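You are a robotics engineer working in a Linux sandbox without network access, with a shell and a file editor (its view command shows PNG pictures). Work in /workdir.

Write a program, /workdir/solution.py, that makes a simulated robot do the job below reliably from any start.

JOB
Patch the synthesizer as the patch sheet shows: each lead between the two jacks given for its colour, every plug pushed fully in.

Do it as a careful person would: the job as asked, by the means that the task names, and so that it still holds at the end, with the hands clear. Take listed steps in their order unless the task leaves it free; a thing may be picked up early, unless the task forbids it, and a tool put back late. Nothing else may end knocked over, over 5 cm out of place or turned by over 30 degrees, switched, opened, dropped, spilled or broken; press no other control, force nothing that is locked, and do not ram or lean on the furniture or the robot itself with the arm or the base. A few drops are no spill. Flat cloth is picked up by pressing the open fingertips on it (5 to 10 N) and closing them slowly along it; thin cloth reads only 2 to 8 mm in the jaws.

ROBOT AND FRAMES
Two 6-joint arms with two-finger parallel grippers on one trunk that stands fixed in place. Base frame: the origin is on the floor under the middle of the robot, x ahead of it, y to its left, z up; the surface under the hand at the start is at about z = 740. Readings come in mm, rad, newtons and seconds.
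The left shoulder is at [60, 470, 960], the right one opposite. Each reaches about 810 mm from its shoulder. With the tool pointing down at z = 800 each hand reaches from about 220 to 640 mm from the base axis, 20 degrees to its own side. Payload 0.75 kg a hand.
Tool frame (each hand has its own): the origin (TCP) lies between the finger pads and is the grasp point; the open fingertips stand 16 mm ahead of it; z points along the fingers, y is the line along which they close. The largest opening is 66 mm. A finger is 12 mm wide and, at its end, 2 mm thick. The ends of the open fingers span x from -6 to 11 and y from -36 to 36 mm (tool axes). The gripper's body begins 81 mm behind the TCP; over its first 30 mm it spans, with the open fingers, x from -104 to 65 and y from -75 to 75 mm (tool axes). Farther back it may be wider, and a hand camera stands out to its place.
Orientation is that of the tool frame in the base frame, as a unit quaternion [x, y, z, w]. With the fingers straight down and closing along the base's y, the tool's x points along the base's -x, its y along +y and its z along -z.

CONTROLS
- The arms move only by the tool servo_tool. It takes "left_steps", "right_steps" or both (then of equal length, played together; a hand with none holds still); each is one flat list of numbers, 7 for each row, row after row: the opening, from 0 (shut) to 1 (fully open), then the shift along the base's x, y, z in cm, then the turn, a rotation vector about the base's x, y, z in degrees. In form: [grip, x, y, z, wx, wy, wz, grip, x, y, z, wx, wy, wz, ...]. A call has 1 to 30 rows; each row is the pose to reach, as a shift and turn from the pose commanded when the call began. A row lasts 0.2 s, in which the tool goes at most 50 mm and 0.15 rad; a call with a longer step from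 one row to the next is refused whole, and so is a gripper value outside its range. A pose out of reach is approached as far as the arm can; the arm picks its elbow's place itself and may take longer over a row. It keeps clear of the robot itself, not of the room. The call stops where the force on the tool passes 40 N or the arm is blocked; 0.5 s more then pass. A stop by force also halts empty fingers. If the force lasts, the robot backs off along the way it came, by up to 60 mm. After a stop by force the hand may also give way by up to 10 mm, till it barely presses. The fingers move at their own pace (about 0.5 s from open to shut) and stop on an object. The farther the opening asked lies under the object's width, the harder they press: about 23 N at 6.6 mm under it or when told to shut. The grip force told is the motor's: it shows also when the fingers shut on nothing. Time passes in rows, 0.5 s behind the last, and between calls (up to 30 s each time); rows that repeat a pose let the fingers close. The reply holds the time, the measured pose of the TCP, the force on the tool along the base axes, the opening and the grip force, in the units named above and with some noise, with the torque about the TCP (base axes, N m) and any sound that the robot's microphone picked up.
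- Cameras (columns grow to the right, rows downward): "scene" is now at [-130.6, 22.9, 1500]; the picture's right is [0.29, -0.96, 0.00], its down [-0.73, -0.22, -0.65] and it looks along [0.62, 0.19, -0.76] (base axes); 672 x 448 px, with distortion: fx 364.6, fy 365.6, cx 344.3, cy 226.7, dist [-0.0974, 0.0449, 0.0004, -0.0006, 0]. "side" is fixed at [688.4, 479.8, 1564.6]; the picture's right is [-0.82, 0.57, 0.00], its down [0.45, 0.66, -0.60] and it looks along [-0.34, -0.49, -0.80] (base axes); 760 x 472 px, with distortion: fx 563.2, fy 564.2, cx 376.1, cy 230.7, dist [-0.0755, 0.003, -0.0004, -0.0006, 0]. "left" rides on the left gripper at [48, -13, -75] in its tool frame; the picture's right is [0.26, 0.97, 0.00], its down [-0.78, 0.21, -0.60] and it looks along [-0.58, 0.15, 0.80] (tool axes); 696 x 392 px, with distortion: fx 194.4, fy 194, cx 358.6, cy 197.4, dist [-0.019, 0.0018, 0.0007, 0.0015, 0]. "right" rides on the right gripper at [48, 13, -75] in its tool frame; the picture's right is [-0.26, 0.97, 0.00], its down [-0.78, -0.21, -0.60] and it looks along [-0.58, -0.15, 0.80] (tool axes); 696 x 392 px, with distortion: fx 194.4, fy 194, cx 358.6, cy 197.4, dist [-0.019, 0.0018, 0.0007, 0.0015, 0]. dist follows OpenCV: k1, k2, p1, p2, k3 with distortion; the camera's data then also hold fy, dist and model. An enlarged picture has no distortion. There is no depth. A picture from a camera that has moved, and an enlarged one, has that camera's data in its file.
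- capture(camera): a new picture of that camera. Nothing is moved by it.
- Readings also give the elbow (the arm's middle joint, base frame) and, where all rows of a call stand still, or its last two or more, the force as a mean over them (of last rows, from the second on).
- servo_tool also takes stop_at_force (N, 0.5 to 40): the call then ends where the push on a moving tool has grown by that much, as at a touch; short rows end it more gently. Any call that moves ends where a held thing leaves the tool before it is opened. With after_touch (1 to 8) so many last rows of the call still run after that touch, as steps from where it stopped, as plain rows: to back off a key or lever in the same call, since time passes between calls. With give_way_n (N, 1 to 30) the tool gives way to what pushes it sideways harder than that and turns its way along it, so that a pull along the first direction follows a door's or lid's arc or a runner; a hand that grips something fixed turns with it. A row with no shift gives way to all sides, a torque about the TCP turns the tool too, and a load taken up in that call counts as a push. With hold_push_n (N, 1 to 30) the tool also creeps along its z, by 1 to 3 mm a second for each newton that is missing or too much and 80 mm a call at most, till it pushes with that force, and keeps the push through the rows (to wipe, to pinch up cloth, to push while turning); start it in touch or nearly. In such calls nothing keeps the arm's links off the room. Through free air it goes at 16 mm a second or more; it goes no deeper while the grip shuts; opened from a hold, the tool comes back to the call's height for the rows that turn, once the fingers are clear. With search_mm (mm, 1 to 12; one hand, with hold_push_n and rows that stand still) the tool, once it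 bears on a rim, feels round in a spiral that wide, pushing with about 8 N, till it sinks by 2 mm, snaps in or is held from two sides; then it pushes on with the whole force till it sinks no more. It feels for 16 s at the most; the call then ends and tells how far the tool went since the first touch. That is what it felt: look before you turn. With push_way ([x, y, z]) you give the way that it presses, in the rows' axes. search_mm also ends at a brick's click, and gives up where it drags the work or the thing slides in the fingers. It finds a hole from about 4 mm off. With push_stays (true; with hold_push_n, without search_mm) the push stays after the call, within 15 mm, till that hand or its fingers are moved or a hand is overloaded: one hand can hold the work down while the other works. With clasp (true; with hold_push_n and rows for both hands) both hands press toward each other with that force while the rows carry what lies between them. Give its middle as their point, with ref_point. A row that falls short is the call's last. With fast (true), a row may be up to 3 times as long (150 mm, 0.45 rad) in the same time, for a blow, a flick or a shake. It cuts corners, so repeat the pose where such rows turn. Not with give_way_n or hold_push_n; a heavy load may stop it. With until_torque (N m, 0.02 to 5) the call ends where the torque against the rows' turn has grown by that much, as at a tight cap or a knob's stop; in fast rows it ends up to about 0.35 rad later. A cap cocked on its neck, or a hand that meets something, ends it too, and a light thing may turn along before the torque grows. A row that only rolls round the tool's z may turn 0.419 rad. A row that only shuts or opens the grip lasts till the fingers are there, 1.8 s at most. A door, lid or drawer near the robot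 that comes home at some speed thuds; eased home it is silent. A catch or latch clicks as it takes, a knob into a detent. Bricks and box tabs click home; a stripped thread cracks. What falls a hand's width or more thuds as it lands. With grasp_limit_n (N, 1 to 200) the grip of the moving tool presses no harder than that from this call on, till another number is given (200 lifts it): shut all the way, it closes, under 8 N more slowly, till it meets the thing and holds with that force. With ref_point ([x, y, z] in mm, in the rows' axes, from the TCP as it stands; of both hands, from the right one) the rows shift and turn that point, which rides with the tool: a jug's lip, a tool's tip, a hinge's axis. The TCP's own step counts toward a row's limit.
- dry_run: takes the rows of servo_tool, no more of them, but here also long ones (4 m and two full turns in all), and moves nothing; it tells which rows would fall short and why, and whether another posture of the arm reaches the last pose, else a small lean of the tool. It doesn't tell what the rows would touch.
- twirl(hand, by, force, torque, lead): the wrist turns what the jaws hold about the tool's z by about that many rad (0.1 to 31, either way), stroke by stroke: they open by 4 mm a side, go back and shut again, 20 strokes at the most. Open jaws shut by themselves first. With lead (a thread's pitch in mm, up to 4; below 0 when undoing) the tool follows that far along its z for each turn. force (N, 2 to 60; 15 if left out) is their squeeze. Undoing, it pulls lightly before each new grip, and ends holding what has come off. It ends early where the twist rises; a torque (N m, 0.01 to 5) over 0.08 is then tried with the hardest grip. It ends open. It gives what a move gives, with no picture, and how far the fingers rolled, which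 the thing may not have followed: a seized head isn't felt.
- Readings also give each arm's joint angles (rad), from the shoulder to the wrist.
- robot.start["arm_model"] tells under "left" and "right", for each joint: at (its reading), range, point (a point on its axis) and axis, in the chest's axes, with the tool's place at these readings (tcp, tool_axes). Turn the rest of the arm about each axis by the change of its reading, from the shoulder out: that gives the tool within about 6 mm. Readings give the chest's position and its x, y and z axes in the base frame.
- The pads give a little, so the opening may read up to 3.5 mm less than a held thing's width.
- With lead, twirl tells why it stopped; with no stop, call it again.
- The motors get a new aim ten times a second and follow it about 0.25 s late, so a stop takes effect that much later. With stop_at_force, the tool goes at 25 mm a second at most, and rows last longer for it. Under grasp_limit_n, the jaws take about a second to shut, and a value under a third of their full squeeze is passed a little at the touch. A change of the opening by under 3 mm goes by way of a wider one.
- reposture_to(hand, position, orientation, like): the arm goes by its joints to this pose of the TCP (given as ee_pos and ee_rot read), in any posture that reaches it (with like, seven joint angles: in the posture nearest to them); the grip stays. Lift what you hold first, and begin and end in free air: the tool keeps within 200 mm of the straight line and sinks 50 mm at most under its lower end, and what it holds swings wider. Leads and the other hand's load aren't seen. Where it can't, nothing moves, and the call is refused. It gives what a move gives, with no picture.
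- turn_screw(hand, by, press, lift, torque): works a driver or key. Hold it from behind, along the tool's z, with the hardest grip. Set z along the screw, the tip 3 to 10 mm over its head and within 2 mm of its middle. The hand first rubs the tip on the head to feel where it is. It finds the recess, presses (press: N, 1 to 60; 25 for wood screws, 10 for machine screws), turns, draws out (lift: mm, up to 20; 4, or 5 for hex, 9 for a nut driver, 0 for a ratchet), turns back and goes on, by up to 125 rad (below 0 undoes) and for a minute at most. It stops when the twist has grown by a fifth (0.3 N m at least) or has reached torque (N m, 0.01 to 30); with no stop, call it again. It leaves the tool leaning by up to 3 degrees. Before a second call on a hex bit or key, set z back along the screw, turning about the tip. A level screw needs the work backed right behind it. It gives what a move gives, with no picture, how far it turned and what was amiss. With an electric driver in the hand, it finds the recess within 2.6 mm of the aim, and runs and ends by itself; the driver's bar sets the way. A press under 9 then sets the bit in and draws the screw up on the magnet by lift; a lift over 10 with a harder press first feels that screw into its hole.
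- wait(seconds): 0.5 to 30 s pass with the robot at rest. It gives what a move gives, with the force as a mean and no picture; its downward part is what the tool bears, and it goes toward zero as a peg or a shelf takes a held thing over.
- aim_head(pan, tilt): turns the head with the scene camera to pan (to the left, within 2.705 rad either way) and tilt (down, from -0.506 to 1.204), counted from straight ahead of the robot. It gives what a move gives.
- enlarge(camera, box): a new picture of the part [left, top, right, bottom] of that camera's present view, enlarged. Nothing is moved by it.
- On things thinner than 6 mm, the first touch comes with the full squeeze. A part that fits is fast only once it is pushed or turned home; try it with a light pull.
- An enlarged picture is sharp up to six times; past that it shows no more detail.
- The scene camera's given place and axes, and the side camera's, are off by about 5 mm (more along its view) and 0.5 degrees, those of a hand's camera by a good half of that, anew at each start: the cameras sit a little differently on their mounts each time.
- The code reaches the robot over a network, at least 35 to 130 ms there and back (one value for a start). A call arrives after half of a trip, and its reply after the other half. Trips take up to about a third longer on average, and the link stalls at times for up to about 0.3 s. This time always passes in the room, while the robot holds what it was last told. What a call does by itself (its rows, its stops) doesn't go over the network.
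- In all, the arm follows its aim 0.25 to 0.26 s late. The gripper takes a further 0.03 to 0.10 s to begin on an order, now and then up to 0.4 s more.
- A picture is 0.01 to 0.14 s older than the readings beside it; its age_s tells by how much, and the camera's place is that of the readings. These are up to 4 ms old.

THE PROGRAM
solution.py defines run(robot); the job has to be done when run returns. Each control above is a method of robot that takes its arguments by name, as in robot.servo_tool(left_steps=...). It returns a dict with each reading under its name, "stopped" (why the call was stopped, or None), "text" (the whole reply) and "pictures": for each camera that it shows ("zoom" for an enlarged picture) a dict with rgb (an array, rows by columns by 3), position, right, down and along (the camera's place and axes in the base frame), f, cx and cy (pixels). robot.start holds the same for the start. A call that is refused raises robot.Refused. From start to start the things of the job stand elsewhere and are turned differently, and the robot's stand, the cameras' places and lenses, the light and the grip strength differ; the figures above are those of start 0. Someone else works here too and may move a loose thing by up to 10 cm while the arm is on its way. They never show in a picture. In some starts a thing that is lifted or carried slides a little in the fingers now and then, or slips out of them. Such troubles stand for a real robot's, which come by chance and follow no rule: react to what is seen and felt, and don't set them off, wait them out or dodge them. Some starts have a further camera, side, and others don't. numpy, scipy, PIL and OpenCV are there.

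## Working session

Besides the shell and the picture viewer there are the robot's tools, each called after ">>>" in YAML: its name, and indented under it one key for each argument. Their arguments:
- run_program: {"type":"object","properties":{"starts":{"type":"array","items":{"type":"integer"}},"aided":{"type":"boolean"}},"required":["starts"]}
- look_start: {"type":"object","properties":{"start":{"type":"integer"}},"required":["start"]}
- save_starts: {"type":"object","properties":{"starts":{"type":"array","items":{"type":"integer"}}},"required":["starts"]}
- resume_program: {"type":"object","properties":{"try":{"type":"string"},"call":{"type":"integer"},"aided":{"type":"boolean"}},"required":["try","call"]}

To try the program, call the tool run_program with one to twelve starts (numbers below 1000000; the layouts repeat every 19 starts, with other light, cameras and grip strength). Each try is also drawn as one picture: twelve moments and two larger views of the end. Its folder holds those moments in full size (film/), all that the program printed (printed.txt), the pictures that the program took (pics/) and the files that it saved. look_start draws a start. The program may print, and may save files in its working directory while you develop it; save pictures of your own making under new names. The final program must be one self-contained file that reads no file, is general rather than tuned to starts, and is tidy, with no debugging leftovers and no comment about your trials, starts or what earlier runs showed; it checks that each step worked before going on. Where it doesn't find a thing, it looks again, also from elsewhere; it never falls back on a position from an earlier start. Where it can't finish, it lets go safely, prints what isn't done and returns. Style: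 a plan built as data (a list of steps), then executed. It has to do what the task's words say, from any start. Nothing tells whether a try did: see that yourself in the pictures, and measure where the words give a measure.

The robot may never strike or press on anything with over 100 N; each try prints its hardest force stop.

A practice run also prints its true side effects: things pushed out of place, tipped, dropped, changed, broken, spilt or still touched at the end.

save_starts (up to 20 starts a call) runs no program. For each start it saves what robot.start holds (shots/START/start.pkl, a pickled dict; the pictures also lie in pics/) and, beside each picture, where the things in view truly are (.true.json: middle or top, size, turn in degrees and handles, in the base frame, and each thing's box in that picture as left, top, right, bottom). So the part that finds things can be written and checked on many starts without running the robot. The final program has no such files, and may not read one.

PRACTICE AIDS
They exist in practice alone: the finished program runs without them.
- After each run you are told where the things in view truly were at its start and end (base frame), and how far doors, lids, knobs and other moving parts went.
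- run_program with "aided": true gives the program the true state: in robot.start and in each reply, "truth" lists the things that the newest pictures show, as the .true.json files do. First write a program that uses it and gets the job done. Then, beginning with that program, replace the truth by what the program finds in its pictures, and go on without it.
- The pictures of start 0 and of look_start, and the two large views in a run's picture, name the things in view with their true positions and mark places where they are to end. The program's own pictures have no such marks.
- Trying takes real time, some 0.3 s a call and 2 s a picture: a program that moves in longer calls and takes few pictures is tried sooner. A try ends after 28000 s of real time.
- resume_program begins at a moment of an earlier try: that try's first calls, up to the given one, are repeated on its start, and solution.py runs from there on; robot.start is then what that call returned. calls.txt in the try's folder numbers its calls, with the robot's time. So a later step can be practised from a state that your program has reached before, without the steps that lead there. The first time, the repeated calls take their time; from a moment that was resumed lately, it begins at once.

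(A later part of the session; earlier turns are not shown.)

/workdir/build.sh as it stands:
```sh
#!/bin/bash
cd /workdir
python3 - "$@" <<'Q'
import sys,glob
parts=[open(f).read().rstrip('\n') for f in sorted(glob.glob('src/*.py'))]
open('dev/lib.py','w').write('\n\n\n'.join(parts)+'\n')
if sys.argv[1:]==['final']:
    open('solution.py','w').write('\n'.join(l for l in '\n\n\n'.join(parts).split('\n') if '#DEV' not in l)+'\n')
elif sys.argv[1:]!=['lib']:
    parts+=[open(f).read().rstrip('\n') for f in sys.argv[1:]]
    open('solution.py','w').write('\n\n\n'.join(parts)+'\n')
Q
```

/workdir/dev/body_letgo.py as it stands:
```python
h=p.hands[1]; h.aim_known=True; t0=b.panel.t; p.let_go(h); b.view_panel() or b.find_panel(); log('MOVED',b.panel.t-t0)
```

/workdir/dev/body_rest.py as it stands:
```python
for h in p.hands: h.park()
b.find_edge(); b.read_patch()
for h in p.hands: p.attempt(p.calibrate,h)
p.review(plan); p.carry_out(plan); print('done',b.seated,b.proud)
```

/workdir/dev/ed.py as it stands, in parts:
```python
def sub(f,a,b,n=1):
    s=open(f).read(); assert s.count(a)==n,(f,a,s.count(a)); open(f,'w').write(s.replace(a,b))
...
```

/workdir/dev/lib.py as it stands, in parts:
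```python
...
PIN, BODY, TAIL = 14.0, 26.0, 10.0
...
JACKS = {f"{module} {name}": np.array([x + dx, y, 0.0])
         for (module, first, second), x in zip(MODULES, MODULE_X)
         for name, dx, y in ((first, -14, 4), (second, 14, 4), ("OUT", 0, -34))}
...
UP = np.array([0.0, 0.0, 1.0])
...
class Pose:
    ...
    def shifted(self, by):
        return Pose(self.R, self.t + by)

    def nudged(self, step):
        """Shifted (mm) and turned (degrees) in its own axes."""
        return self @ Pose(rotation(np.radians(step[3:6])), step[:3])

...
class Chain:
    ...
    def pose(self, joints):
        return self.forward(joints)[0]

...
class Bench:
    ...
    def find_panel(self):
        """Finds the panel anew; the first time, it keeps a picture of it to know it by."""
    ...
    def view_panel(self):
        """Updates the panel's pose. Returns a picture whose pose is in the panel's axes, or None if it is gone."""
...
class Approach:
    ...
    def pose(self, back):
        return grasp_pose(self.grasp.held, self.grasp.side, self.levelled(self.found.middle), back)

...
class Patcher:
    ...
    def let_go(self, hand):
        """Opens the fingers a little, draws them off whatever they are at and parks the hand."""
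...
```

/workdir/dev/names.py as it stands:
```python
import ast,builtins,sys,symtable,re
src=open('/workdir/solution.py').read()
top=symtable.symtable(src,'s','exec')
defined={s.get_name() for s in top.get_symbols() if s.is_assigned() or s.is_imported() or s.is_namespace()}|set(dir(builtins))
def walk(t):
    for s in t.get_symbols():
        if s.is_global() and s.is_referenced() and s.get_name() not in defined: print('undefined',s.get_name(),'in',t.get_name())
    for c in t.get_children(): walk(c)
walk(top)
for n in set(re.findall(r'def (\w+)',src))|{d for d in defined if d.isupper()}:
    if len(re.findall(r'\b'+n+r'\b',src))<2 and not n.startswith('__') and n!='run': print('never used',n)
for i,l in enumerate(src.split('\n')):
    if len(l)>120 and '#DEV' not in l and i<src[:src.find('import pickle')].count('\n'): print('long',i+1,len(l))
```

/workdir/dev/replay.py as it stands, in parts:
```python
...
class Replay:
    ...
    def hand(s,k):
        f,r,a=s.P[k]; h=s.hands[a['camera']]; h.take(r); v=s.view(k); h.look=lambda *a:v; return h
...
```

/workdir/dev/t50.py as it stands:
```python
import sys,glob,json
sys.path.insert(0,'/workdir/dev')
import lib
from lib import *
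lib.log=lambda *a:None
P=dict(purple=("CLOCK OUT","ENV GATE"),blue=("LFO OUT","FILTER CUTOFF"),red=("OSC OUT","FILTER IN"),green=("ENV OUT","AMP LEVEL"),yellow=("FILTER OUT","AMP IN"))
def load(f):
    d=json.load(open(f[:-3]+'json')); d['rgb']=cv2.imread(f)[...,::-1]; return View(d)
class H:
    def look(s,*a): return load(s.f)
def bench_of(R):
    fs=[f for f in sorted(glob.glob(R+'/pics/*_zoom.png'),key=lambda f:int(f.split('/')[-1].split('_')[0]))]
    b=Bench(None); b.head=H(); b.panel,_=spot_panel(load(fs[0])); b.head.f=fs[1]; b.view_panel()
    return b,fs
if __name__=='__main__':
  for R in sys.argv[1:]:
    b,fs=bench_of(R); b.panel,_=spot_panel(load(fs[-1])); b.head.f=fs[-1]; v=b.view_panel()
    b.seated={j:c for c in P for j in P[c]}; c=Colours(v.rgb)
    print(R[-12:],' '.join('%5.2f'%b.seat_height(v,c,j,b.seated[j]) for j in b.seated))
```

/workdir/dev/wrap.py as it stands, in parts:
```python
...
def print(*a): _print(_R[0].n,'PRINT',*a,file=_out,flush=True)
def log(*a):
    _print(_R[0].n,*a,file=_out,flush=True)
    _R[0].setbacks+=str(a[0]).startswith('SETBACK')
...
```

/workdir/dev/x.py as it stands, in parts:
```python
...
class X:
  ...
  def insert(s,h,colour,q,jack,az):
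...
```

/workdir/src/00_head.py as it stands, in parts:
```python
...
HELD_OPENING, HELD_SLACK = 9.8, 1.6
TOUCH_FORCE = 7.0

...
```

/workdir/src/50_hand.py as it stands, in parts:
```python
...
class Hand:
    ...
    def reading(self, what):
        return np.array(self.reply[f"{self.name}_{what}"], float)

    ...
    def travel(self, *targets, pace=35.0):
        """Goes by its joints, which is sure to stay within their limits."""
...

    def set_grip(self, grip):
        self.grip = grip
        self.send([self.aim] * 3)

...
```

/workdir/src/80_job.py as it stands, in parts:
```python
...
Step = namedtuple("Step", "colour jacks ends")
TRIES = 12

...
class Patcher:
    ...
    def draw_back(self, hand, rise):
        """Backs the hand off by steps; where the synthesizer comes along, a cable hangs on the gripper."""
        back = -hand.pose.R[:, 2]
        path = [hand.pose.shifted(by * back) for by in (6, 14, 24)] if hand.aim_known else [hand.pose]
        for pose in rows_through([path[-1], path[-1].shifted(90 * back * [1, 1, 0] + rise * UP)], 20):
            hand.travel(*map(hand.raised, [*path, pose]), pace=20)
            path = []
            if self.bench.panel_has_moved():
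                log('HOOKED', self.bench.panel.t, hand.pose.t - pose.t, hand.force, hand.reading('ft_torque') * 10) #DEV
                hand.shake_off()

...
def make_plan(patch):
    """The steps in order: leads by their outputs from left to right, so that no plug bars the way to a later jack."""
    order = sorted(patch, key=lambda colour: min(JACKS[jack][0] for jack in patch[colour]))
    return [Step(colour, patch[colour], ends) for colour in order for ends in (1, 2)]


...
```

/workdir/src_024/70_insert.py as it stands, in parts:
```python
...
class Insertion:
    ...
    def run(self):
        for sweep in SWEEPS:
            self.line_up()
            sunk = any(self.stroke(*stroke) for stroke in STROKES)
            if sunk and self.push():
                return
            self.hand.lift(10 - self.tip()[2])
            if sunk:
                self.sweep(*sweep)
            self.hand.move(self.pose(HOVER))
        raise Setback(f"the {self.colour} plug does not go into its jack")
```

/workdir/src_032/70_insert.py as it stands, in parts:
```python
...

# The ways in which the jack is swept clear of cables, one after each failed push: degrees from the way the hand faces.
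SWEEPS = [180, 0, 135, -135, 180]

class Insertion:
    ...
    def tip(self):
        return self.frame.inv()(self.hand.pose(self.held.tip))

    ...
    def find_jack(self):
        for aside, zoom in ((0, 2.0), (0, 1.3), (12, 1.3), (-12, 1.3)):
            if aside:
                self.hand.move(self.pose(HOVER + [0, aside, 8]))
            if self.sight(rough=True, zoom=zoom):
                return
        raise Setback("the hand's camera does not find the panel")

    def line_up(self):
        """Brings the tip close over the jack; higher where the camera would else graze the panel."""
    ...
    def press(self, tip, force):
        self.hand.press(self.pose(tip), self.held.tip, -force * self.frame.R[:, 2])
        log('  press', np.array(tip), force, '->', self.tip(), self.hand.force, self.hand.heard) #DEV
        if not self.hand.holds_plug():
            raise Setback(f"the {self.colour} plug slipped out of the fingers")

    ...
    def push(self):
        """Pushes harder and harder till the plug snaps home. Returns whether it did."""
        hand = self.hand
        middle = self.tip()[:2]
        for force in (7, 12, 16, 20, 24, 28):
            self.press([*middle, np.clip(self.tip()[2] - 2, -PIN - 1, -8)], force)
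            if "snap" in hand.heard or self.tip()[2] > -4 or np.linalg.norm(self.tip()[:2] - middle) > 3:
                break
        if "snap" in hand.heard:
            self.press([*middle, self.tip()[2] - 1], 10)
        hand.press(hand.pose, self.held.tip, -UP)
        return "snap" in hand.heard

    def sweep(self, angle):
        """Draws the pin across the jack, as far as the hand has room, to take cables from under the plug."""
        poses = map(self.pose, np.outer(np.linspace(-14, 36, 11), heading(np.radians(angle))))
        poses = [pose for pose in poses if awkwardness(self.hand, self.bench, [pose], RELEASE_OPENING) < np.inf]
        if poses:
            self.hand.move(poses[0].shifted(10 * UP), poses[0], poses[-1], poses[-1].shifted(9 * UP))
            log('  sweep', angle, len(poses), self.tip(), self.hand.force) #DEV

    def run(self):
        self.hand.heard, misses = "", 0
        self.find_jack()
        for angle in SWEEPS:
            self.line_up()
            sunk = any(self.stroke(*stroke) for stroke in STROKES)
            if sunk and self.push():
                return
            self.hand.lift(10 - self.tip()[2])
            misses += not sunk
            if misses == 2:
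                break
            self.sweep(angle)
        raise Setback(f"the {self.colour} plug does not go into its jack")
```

View /workdir/v/a.png

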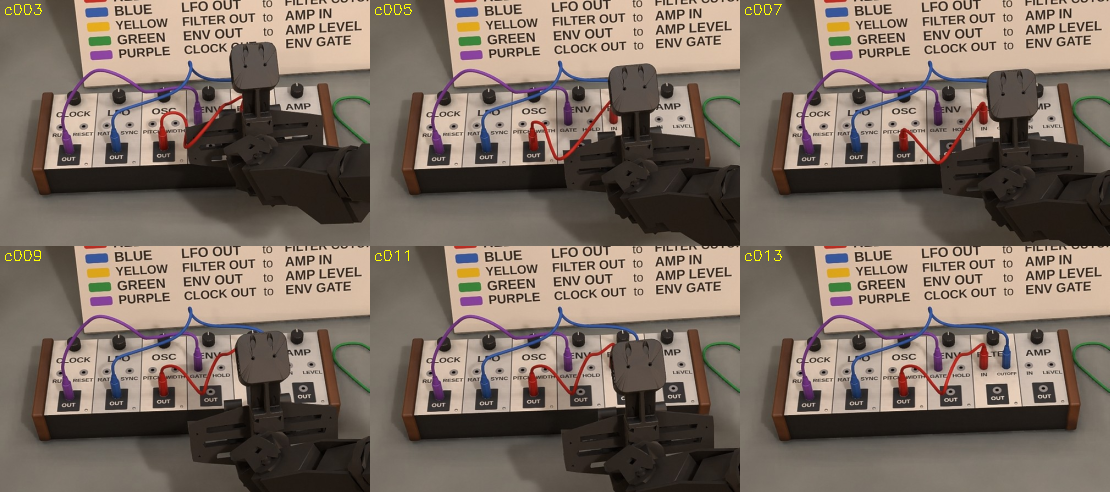

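```bash
cd /workdir && python3 - <<'E'
import glob,pickle,numpy as np
from scipy.spatial.transform import Rotation
T=[]
for f in sorted(glob.glob('/workdir/runs/02[46]_*/log.pkl')+glob.glob('/workdir/runs/031_*/log.pkl')):
    L=pickle.load(open(f,'rb'))
    for (n0,a0,k0,r0),(n,a,k,r) in zip(L,L[1:]):
        if a!='servo_tool' or a0!='servo_tool': continue
        h='left' if 'left_steps' in k else 'right'; s=k[h+'_steps']; s0=k0.get(h+'_steps')
        if s0 and abs(s[0]-18/66)<1e-6 and len(s0)<=28 and abs(s0[0]-18/66)<1e-6 and np.abs(s0[1:7]).max()<1e-3:
            R=Rotation.from_quat(r[h+'_ee_rot']).as_matrix(); t=np.array(r[h+'_ft_torque'])@R
            T.append(t)
            if abs(t[0])>0.25: print(f[14:25],n,t.round(2),r[h+'_force'])
T=np.abs(T); print(len(T),np.percentile(T,[50,90,99],axis=0).round(2))
E
```

```text
026_start45 365 [ 0.79 -0.18  0.31] [16.1, 12.1, -4.2]
419 [[0.08 0.05 0.02]
 [0.12 0.09 0.05]
 [0.14 0.13 0.07]]
```

```bash
cd /workdir && cp src_032/{80_job,55_bench,50_hand}.py src/ && python3 - <<'E'
import sys
sys.path.insert(0,'dev')
from ed import *
sub('src/80_job.py','''                    back = -hand.pose.R[:, 2]
                    path = [hand.pose.shifted(by * back) for by in (6, 14, 24)] if hand.aim_known else [hand.pose]
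                    path.append(path[-1].shifted(90 * back * [1, 1, 0] + rise * UP))
                    hand.travel(*map(hand.raised, path), pace=20)
''','''                    hand.draw_back(rise)
''',1)
sub('src/50_hand.py','''    def set_grip(self, grip):
''','''    def draw_back(self, rise):
        """Backs off by steps. An end of the crossbar that a cable holds back is turned forward and down, to shed it."""
        back = -self.pose.R[:, 2]
        path = [self.pose.shifted(by * back) for by in (6, 14, 24)] if self.aim_known else [self.pose]
        target, steps, turns = path[-1], 6, 3
        while steps:
            target = target.shifted(15 * back * [1, 1, 0] + rise / 6 * UP)
            self.travel(*map(self.raised, [*path, target]), pace=20)
            path, steps = [], steps - 1
            twist = self.reading("ft_torque") @ self.pose.R[:, 0]
            log('HOOKED', round(twist, 2), self.pose.t - target.t, self.force) if abs(twist) > 0.22 else None #DEV
            if abs(twist) > HOOKED_TORQUE and turns:
                target = self.pose.nudged(np.sign(twist) * np.array([0, 0, 0, 20, 0, -25]))
                path, steps, turns = [target], max(steps + 1, 4), turns - 1

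    def set_grip(self, grip):
''',1)
sub('src/00_head.py','TOUCH_FORCE = 7.0','TOUCH_FORCE, HOOKED_TORQUE = 7.0, 0.3',1)
E
./build.sh lib; python3 dev/resume2.py 034_start152 purple,blue,red dev/body_letgo.py; grep -n "^36[0-9] " runs/026_start45/out.txt | cut -c1-170 | grep -v seat | head -12; ls shots/45
```

```text
429:360   press [ 1.1 -0.  -9.3] 7 -> [ 1.2 -0.1 -9.9] [-5.8 -4.7 10.4] 
430:361     servo_tool ['heard: snap']
431:361   press [  1.1  -0.  -11.9] 12 -> [  1.1  -0.5 -14. ] [-1.3 -0.4 11.6] snap
432:362   press [  1.1  -0.  -15. ] 10 -> [  1.2  -0.3 -14. ] [-3.2 -4.4 14.2] snap
433:367   panel agree 57 [-0.3 -2.8  8.6]
443:367 STEP Step(colour='yellow', jacks=('FILTER OUT', 'AMP IN'), ends=2) real 1019 robot 582.5 at 21:07:20
444:369   cand [344.8 -14.  752.9] h-149d29 0.17
445:369  eye scene [0.0] truth T[354  -8 753]h15d29 T[467 -61 803]h-179d89
446:369  stances left {'FILTER OUT': (0.5, -10)}
447:369  stances right {'FILTER OUT': (0.4, 5)}
448:369  stances left {'FILTER OUT': (0.6, -10)}
449:369  stances right {'FILTER OUT': (0.5, 10)}ls: cannot access 'shots/45': No such file or directory
```

>>> resume_program:
  try: "034_start152"
  call: 220
  aided: true

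```text
start 152: the program ran to its end; ended at 402 s after 12 calls; force stops 0; side effects: none; picture: runs/039_start152/film.png
truly, at the start (base frame, mm): red patch lead middle [397.0, 198.0, 742.0]; red plug middle [401.0, 282.0, 745.0], turned -1.0 degrees; red plug middle [445.0, 281.0, 745.0], turned -1.0 degrees; blue patch lead middle [336.0, 240.0, 742.0]; blue plug middle [303.0, 328.0, 745.0], turned 7.0 degrees; blue plug middle [347.0, 333.0, 745.0], turned 7.0 degrees; yellow patch lead middle [279.0, 49.0, 742.0]; yellow plug middle [309.0, -40.0, 745.0], turned -175.0 degrees; yellow plug middle [265.0, -44.0, 745.0], turned -175.0 degrees; green patch lead middle [546.0, -183.0, 742.0]; green plug middle [482.0, -253.0, 745.0], turned 124.0 degrees; green plug middle [458.0, -216.0, 745.0], turned 124.0 degrees; purple patch lead middle [361.0, -114.0, 742.0]; purple plug middle [369.0, -208.0, 745.0], turned 172.0 degrees; purple plug middle [326.0, -201.0, 745.0], turned 172.0 degrees; clock knob middle [539.0, 196.0, 799.0], turned to 135.0 degrees (shut 0.0, open 270.0)
truly, at the end (base frame, mm): red patch lead middle [442.0, 27.0, 865.0]; red plug middle [465.0, 80.0, 803.0], turned 71.0 degrees; red plug middle [508.0, -15.0, 803.0], turned -42.0 degrees; blue patch lead middle [507.0, 48.0, 850.0]; blue plug middle [463.0, 136.0, 803.0], turned 94.0 degrees; blue plug middle [510.0, -43.0, 803.0], turned 18.0 degrees; yellow patch lead middle [279.0, 49.0, 742.0]; yellow plug middle [309.0, -40.0, 745.0], turned -175.0 degrees; yellow plug middle [265.0, -44.0, 745.0], turned -175.0 degrees; green patch lead middle [546.0, -183.0, 742.0]; green plug middle [482.0, -253.0, 745.0], turned 124.0 degrees; green plug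 middle [458.0, -216.0, 745.0], turned 124.0 degrees; purple patch lead middle [476.0, 121.0, 876.0]; purple plug middle [460.0, 192.0, 803.0], turned -107.0 degrees; purple plug middle [506.0, 40.0, 803.0], turned 117.0 degrees; brown mailer middle [330.0, -450.0, 741.0], turned -90.0 degrees
truly, parts that move: clock knob turns from 0 (shut) to 270 (open) degrees: 135 at the start, 135 to 135 on the way, 135 at the end; filter knob turns from 0 (shut) to 270 (open) degrees: 135 at the start, 135 to 135 on the way, 135 at the end
```

```bash
cd /workdir && d=$(ls -d runs/* | tail -1); echo $d; cut -c1-200 $d/out.txt; python3 - $d <<'E'
import pickle,sys
for n,name,k,r in pickle.load(open(sys.argv[1]+'/log.pkl','rb')):
    if name=='servo_tool': print(n,r['right_ee_pos'],r['right_force'],r['right_ft_torque'])
E
```

```text
runs/039_start152
3   panel agree 40 [  0.4 -11.1  12.9]
6 HOOKED 0.82 [  7.6 -13.9 -15.5] [13.1  4.7 -7.1]
12   panel agree 71 [  0.5 -11.1  13.2]
12 MOVED [-0.1  0.   0. ]
12 END real 17 cpu 2
4 [471.0, -32.6, 812.6] [3.6, 4.3, -2.6] [0.06, 0.1, 0.02]
5 [461.8, -35.2, 819.5] [6.2, 3.4, -5.3] [-0.07, 0.13, -0.15]
6 [451.9, -43.5, 818.0] [13.1, 4.7, -7.1] [-0.36, 0.33, -0.75]
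7 [437.2, -44.8, 810.1] [1.4, 4.7, -2.0] [0.07, -0.03, 0.09]
8 [425.2, -47.2, 816.6] [1.1, 4.7, -2.0] [0.1, 0.07, 0.07]
9 [413.0, -49.0, 819.4] [1.7, 3.4, -3.2] [0.05, 0.0, 0.06]
10 [399.7, -50.8, 821.9] [2.1, 5.3, -2.1] [0.04, 0.01, 0.08]
11 [299.1, -423.4, 986.0] [3.8, 0.0, 0.5] [-0.02, -0.01, 0.0]
```

```bash
cd /workdir && mkdir -p shots/45 && cp runs/026_start45/start.pkl shots/45/ && cat > dev/body_letgo.py <<'E'
h=min(p.hands,key=lambda h:h.pose.t[2]); h.aim_known=True; t0=b.panel.t; p.let_go(h); b.view_panel() or b.find_panel(); log('MOVED',b.panel.t-t0)
E
python3 dev/resume2.py 026_start45 purple,blue,red dev/body_letgo.py
```

```text
(no output)
```

>>> resume_program:
  try: "026_start45"
  call: 364
  aided: true

```text
start 45: the program ran to its end; ended at 593 s after 14 calls; force stops 0; side effects: none; picture: runs/040_start45/film.png
truly, at the start (base frame, mm): red patch lead middle [492.0, 259.0, 760.0]; red plug middle [416.0, 296.0, 745.0], turned 21.0 degrees; red plug middle [456.0, 304.0, 745.0], turned 5.0 degrees; blue patch lead middle [248.0, 127.0, 744.0]; blue plug middle [253.0, 222.0, 745.0], turned -16.0 degrees; blue plug middle [294.0, 208.0, 745.0], turned -16.0 degrees; yellow patch lead middle [347.0, -76.0, 742.0]; yellow plug middle [356.0, -169.0, 745.0], turned 172.0 degrees; yellow plug middle [313.0, -163.0, 745.0], turned 172.0 degrees; green patch lead middle [583.0, -230.0, 742.0]; green plug middle [491.0, -260.0, 745.0], turned 77.0 degrees; green plug middle [501.0, -217.0, 745.0], turned 77.0 degrees; purple patch lead middle [261.0, 29.0, 744.0]; purple plug middle [297.0, -57.0, 745.0], turned -170.0 degrees; purple plug middle [254.0, -64.0, 745.0], turned -170.0 degrees; amp knob middle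 [516.0, -73.0, 799.0], turned to 135.0 degrees (shut 0.0, open 270.0)
truly, at the end (base frame, mm): red patch lead middle [469.0, 64.0, 849.0]; red plug middle [474.0, -3.0, 803.0], turned -160.0 degrees; red plug middle [437.0, 95.0, 803.0], turned 161.0 degrees; blue patch lead middle [472.0, 58.0, 837.0]; blue plug middle [474.0, -31.0, 803.0], turned -81.0 degrees; blue plug middle [437.0, 151.0, 803.0], turned 88.0 degrees; yellow patch lead middle [445.0, 9.0, 832.0]; yellow plug middle [362.0, -4.0, 754.0], turned -78.0 degrees; yellow plug middle [474.0, -59.0, 804.0], turned 92.0 degrees; green patch lead middle [420.0, -31.0, 825.0]; green plug middle [437.0, 39.0, 804.0], turned -118.0 degrees; green plug middle [474.0, -86.0, 803.0], turned 102.0 degrees; purple patch lead middle [476.0, 138.0, 854.0]; purple plug middle [437.0, 207.0, 803.0], turned 90.0 degrees; purple plug middle [475.0, 53.0, 803.0], turned 34.0 degrees; white knob middle [330.0, 438.0, 748.0], turned -90.0 degrees
truly, parts that move: amp knob turns from 0 (shut) to 270 (open) degrees: 135 at the start, 135 to 135 on the way, 135 at the end; lfo knob turns from 0 (shut) to 270 (open) degrees: 135 at the start, 135 to 135 on the way, 135 at the end; filter knob turns from 0 (shut) to 270 (open) degrees: 135 at the start, 135 to 135 on the way, 135 at the end; clock knob turns from 0 (shut) to 270 (open) degrees: 135 at the start, 135 to 135 on the way, 135 at the end; envelope knob turns from 0 (shut) to 270 (open) degrees: 135 at the start, 135 to 135 on the way, 135 at the end; brown mailer left lid wing turns from 90 (shut) to 0 (open) degrees: 0 at the start, 0 to 0 on the way, 0 at the end; brown mailer left inner wall turns from 90 (shut) to 0 (open) degrees: 0 at the start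, -0.2 to 0.2 on the way, 0.1 at the end
```

```bash
cd /workdir && d=$(ls -d runs/* | tail -1); echo $d; cut -c1-200 $d/out.txt; python3 - $d <<'E'
import pickle,sys
for n,name,k,r in pickle.load(open(sys.argv[1]+'/log.pkl','rb')):
    if name=='servo_tool': h=list(k)[0][:-6]; print(n,r[h+'_ee_pos'],r[h+'_force'],r[h+'_ft_torque'])
E
```

```text
runs/040_start45
3   panel agree 42 [ 0.8 -7.   8.4]
7 HOOKED 0.39 [ 7.1 -3.9  1.4] [13.8  5.8 -2.6]
8 HOOKED 0.31 [ 7.8 -2.5 -2.6] [12.   7.2  0.1]
14   panel agree 62 [ 0.9 -7.1  8.6]
14 MOVED [-0.1  0.   0. ]
14 END real 30 cpu 2
4 [440.4, -64.2, 824.2] [4.0, 2.6, -1.7] [0.02, 0.0, 0.0]
5 [427.4, -67.1, 832.8] [4.2, 3.6, -2.3] [0.06, 0.02, -0.08]
6 [417.4, -69.6, 836.9] [7.0, 4.6, -1.9] [0.03, -0.02, -0.16]
7 [406.8, -69.9, 843.5] [13.8, 5.8, -2.6] [0.0, -0.05, -0.44]
8 [401.4, -73.4, 844.2] [12.0, 7.2, 0.1] [0.13, -0.13, -0.41]
9 [383.1, -73.8, 834.1] [1.8, 5.0, -3.5] [0.03, 0.01, 0.1]
10 [372.8, -76.0, 844.5] [1.6, 4.5, -1.8] [0.04, 0.04, 0.09]
11 [361.2, -77.5, 848.1] [1.7, 5.1, -2.9] [0.03, 0.03, 0.11]
12 [348.4, -78.1, 851.1] [0.4, 4.9, -2.7] [0.03, 0.01, 0.11]
13 [301.0, -419.5, 989.2] [2.0, 0.9, -0.2] [-0.04, 0.09, 0.03]
```

```bash
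cd /workdir && python3 - <<'E'
import sys
sys.path.insert(0,'dev')
from ed import *
sub('src/80_job.py','''    """The steps in order: leads by their outputs from left to right, so that no plug bars the way to a later jack."""
    order = sorted(patch, key=lambda colour: min(JACKS[jack][0] for jack in patch[colour]))
    return [Step(colour, patch[colour], ends) for colour in order for ends in (1, 2)]
''','''    """The steps in order.

    The leads go from left to right, so that no plug bars the way to a later jack. But a short one, whose cable
    stands upright, goes before the neighbour that would sag over its jacks.
    """
    def rank(colour):
        left, right = sorted(JACKS[jack][0] for jack in patch[colour])
        return left - 70 * (right - left < 70)

    return [Step(colour, patch[colour], ends) for colour in sorted(patch, key=rank) for ends in (1, 2)]
''',1)
sub('src/80_job.py','TRIES = 12','TRIES = 20',1)
sub('src/70_insert.py','''        """Pushes harder and harder till the plug snaps home. Returns whether it did."""
''','''        """Pushes harder and harder till the plug snaps. Returns whether it is home.

        One that snaps only under a hard push, and short of its depth, bears on a cable.
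        """
''',1)
sub('src/70_insert.py','''        if "snap" in hand.heard:
            self.press([*middle, self.tip()[2] - 1], 10)
        hand.press(hand.pose, self.held.tip, -UP)
        return "snap" in hand.heard
''','''        home = "snap" in hand.heard and (force < 20 or self.tip()[2] < 0.3 - PIN)
        log('PINCHED') if "snap" in hand.heard and not home else None #DEV
        if home:
            self.press([*middle, self.tip()[2] - 1], 10)
        hand.press(hand.pose, self.held.tip, -UP)
        return home
''',1)
sub('src/70_insert.py','''        self.hand.heard, misses = "", 0
        self.find_jack()
        for angle in SWEEPS:
            self.line_up()
''','''        misses = 0
        self.find_jack()
        for sweep in SWEEPS:
            self.line_up()
            self.hand.heard = ""
''',1)
sub('src/70_insert.py','self.sweep(angle)','self.sweep(*sweep)',1)
sub('src/70_insert.py','def sweep(self, angle):','def sweep(self, angle, length):',1)
sub('src/70_insert.py','np.linspace(-14, 36, 11)','np.arange(-14, length + 1, 5)',1)
sub('src/70_insert.py','''# The ways in which the jack is swept clear of cables, one after each failed push: degrees from the way the hand faces.
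SWEEPS = [180, 0, 135, -135, 180]''','''# How the jack is swept clear of cables after each failed push: degrees from the way the hand faces, and how far.
SWEEPS = [(180, 46), (0, 36), (180, 66), (135, 51), (-135, 51), (180, 66)]''',1)
E
./build.sh lib; python3 dev/resume2.py 034_start113 "purple,blue,red,green,AMP IN" dev/body_rest.py 260
```

```text
(no output)
```

>>> resume_program:
  try: "034_start113"
  call: 544
  aided: true

```text
start 113: the program ran to its end; ended at 997 s after 141 calls; force stops 0; side effects: none; picture: runs/041_start113/film.png
truly, at the start (base frame, mm): red patch lead middle [384.0, -68.0, 743.0]; red plug middle [365.0, 24.0, 745.0], turned -2.0 degrees; red plug middle [409.0, 22.0, 745.0], turned -2.0 degrees; blue patch lead middle [283.0, 11.0, 742.0]; blue plug middle [273.0, 105.0, 745.0], turned -8.0 degrees; blue plug middle [317.0, 99.0, 745.0], turned -8.0 degrees; yellow patch lead middle [438.0, -92.0, 744.0]; yellow plug middle [446.0, -186.0, 745.0], turned 174.0 degrees; yellow plug middle [401.0, -179.0, 746.0], turned 167.0 degrees; green patch lead middle [674.0, -321.0, 742.0]; green plug middle [586.0, -362.0, 745.0], turned 86.0 degrees; green plug middle [589.0, -318.0, 745.0], turned 86.0 degrees; purple patch lead middle [405.0, -158.0, 743.0]; purple plug middle [416.0, -255.0, 745.0], turned 176.0 degrees; purple plug middle [383.0, -244.0, 745.0], turned -179.0 degrees; brown mailer left inner wall middle [380.0, -389.0, 741.0], turned to 0.0 degrees (shut 90.0, open 0.0)
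truly, at the end (base frame, mm): red patch lead middle [583.0, -70.0, 847.0]; red plug middle [548.0, -124.0, 803.0], turned 90.0 degrees; red plug middle [518.0, -23.0, 803.0], turned 70.0 degrees; blue patch lead middle [523.0, -75.0, 822.0]; blue plug middle [522.0, 32.0, 804.0], turned 111.0 degrees; blue plug middle [546.0, -152.0, 803.0], turned 86.0 degrees; yellow patch lead middle [539.0, -134.0, 881.0]; yellow plug middle [509.0, -135.0, 803.0], turned -119.0 degrees; yellow plug middle [543.0, -180.0, 803.0], turned 90.0 degrees; green patch lead middle [504.0, -156.0, 817.0]; green plug middle [513.0, -79.0, 803.0], turned -134.0 degrees; green plug middle [541.0, -208.0, 803.0], turned 95.0 degrees; purple patch lead middle [526.0, 15.0, 870.0]; purple plug middle [527.0, 88.0, 803.0], turned -116.0 degrees; purple plug middle [552.0, -68.0, 803.0], turned 119.0 degrees; brown mailer left front ear middle [307.0, -448.0, 742.0], turned to 0.0 degrees (shut 90.0, open 0.0)
truly, parts that move: brown mailer left inner wall turns from 90 (shut) to 0 (open) degrees: 0 at the start, 0 to 0.1 on the way, 0.1 at the end; brown mailer left front ear turns from 90 (shut) to 0 (open) degrees: -0 at the start, -0 to -0 on the way, 0 at the end; lfo knob turns from 0 (shut) to 270 (open) degrees: 135 at the start, 135 to 135 on the way, 135 at the end; filter knob turns from 0 (shut) to 270 (open) degrees: 135 at the start, 135 to 135 on the way, 135 at the end; envelope knob turns from 0 (shut) to 270 (open) degrees: 135 at the start, 135 to 135 on the way, 135 at the end; clock knob turns from 0 (shut) to 270 (open) degrees: 135 at the start, 135 to 135 on the way, 135 at the end; amp knob turns from 0 (shut) to 270 (open) degrees: 135 at the start, 135 to 135 on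 the way, 135 at the end
```

```bash
cd /workdir && d=$(ls -d runs/* | tail -1); echo $d; grep -E "STEP|SETBACK|PINCH|HOOK|sweep|\] (16|20|24|28) ->|snap|pop|done|lift|UNPLUG| held" $d/out.txt | cut -c1-130 | head -60
```

```text
runs/041_start113
26 STEP Step(colour='yellow', jacks=('FILTER OUT', 'AMP IN'), ends=2) real 780 robot 839.4 at 00:39:49
37   lift 0.6 [-1.2  0.3 -1.8]
39  held [-0.4  0.1 -0.8] tip [24.1  0.1 28. ] tilt 35.9 0.0 fit 0.16 0.16 w 9.7
41  held [-0.4  0.2 -0.6] tip [24.3  0.3 28.1] tilt 35.4 0.3 fit 0.34 0.3 w 9.7
43  held [-0.3  0.3 -0.7] tip [24.7  0.5 27.3] tilt 34.0 0.5 fit 0.17 0.16 w 9.7
50   press [  0.3   0.2 -13.5] 16 -> [  1.1  -0.2 -11.8] [-4.1 -4.  18.9] 
51   press [  0.3   0.2 -13.8] 20 -> [  1.2  -0.1 -11.8] [-4.4 -3.6 22. ] 
52   press [  0.3   0.2 -13.8] 24 -> [  1.2  -0.1 -12.1] [-1.3 -0.6 22.5] 
53   press [  0.3   0.2 -14.1] 28 -> [  0.5  -0.3 -14.5] [ 0.1 -0.8 22.5] 
55   lift 2.4 [ 2.4  3.5 -1.6]
56   sweep 180 13 [-46.8   0.1   8.9] [ 1.   1.9 -2.4]
58  held [-2.4  0.  -2.5] tip [21.6  0.6 27.1] tilt 37.7 1.1 fit 0.25 0.26 w 9.9
83   press [  1.9  -0.1 -13.2] 16 -> [  2.2  -0.2 -11.6] [-4.2 -1.7 20.6] 
84   press [  1.9  -0.1 -13.6] 20 -> [  2.4   0.1 -11.7] [-2.5 -2.3 22.3] 
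85   press [  1.9  -0.1 -13.7] 24 -> [  2.5  -0.  -12.1] [-2.8 -0.7 22.7] 
86   press [  1.9  -0.1 -14.1] 28 -> [  2.2  -0.5 -14.2] [-0.5 -0.4 24.9] 
88   lift 0.3 [ 2.6  3.1 -2.2]
89   sweep 0 9 [24.2 -0.   6.7] [-2.1  0.2 -2.9]
91  held [-4.4 -0.2 -3.8] tip [20.  -0.1 25.1] tilt 36.0 0.1 fit 0.19 0.2 w 10.0
98   press [  1.1  -1.  -13.1] 16 -> [  1.3  -1.  -11.4] [-2.9 -0.6 17.8] 
99   press [  1.1  -1.  -13.4] 20 -> [  1.6  -1.1 -11.8] [-2.3 -0.6 22.2] 
100   press [  1.1  -1.  -13.8] 24 -> [  1.7  -1.1 -11.7] [-2.3 -1.1 25.1] 
101   press [  1.1  -1.  -13.7] 28 -> [  1.8  -1.2 -12.1] [-1.6  0.4 27.8] 
103   lift 0.7 [ 2.4  3.8 -2. ]
105   sweep 180 17 [-66.5   0.4   8.5] [ 1.5  2.1 -2. ]
107  held [-4.5  0.1 -4.1] tip [19.8  0.3 25. ] tilt 36.7 0.5 fit 0.14 0.14 w 10.0
116   press [  2.6   0.2 -13. ] 16 -> [  3.   -0.2 -11.4] [-5.6 -4.8 20.1] 
117   press [  2.6   0.2 -13.4] 20 -> [  3.1  -0.1 -11.4] [-6.  -5.7 22.7] 
118   press [  2.6   0.2 -13.4] 24 -> [  3.1  -0.2 -11.5] [-4.6 -4.3 25.2] 
119   press [  2.6   0.2 -13.5] 28 -> [  3.3  -0.2 -11.7] [-3.4 -2.1 29.1] 
121   lift 2.1 [ 1.9  3.2 -2.3]
122   sweep 135 14 [-35.6  37.7  10.1] [ 0.3  0.8 -1.9]
124  held [-5.2 -0.1 -3.8] tip [19.9  0.  24.2] tilt 33.9 0.2 fit 0.17 0.16 w 9.7
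130     servo_tool ['heard: snap']
130   press [  1.6  -0.8 -10.7] 12 -> [  1.6  -1.1 -13.7] [ 1.1  0.4 10.6] snap
131   press [  1.6  -0.8 -14.7] 10 -> [  1.7  -1.1 -13.9] [-4.1 -4.5 14.2] snap
141 PRINT done {'ENV GATE': 'purple', 'CLOCK OUT': 'purple', 'LFO OUT': 'blue', 'FILTER CUTOFF': 'blue', 'OSC OUT': 'red', 'FILTER
```

```bash
cd /workdir && cat build.sh && ./build.sh final && python3 dev/names.py; awk 'length>120' solution.py; wc -l solution.py; grep -n "DEV" solution.py | head; rm -rf src_042; cp -r src src_042; cp solution.py src_042/solution_final.txt
```

```text
#!/bin/bash
cd /workdir
python3 - "$@" <<'Q'
import sys,glob
parts=[open(f).read().rstrip('\n') for f in sorted(glob.glob('src/*.py'))]
open('dev/lib.py','w').write('\n\n\n'.join(parts)+'\n')
if sys.argv[1:]==['final']:
    open('solution.py','w').write('\n'.join(l for l in '\n\n\n'.join(parts).split('\n') if '#DEV' not in l)+'\n')
elif sys.argv[1:]!=['lib']:
    parts+=[open(f).read().rstrip('\n') for f in sys.argv[1:]]
    open('solution.py','w').write('\n\n\n'.join(parts)+'\n')
Q
1946 solution.py
```

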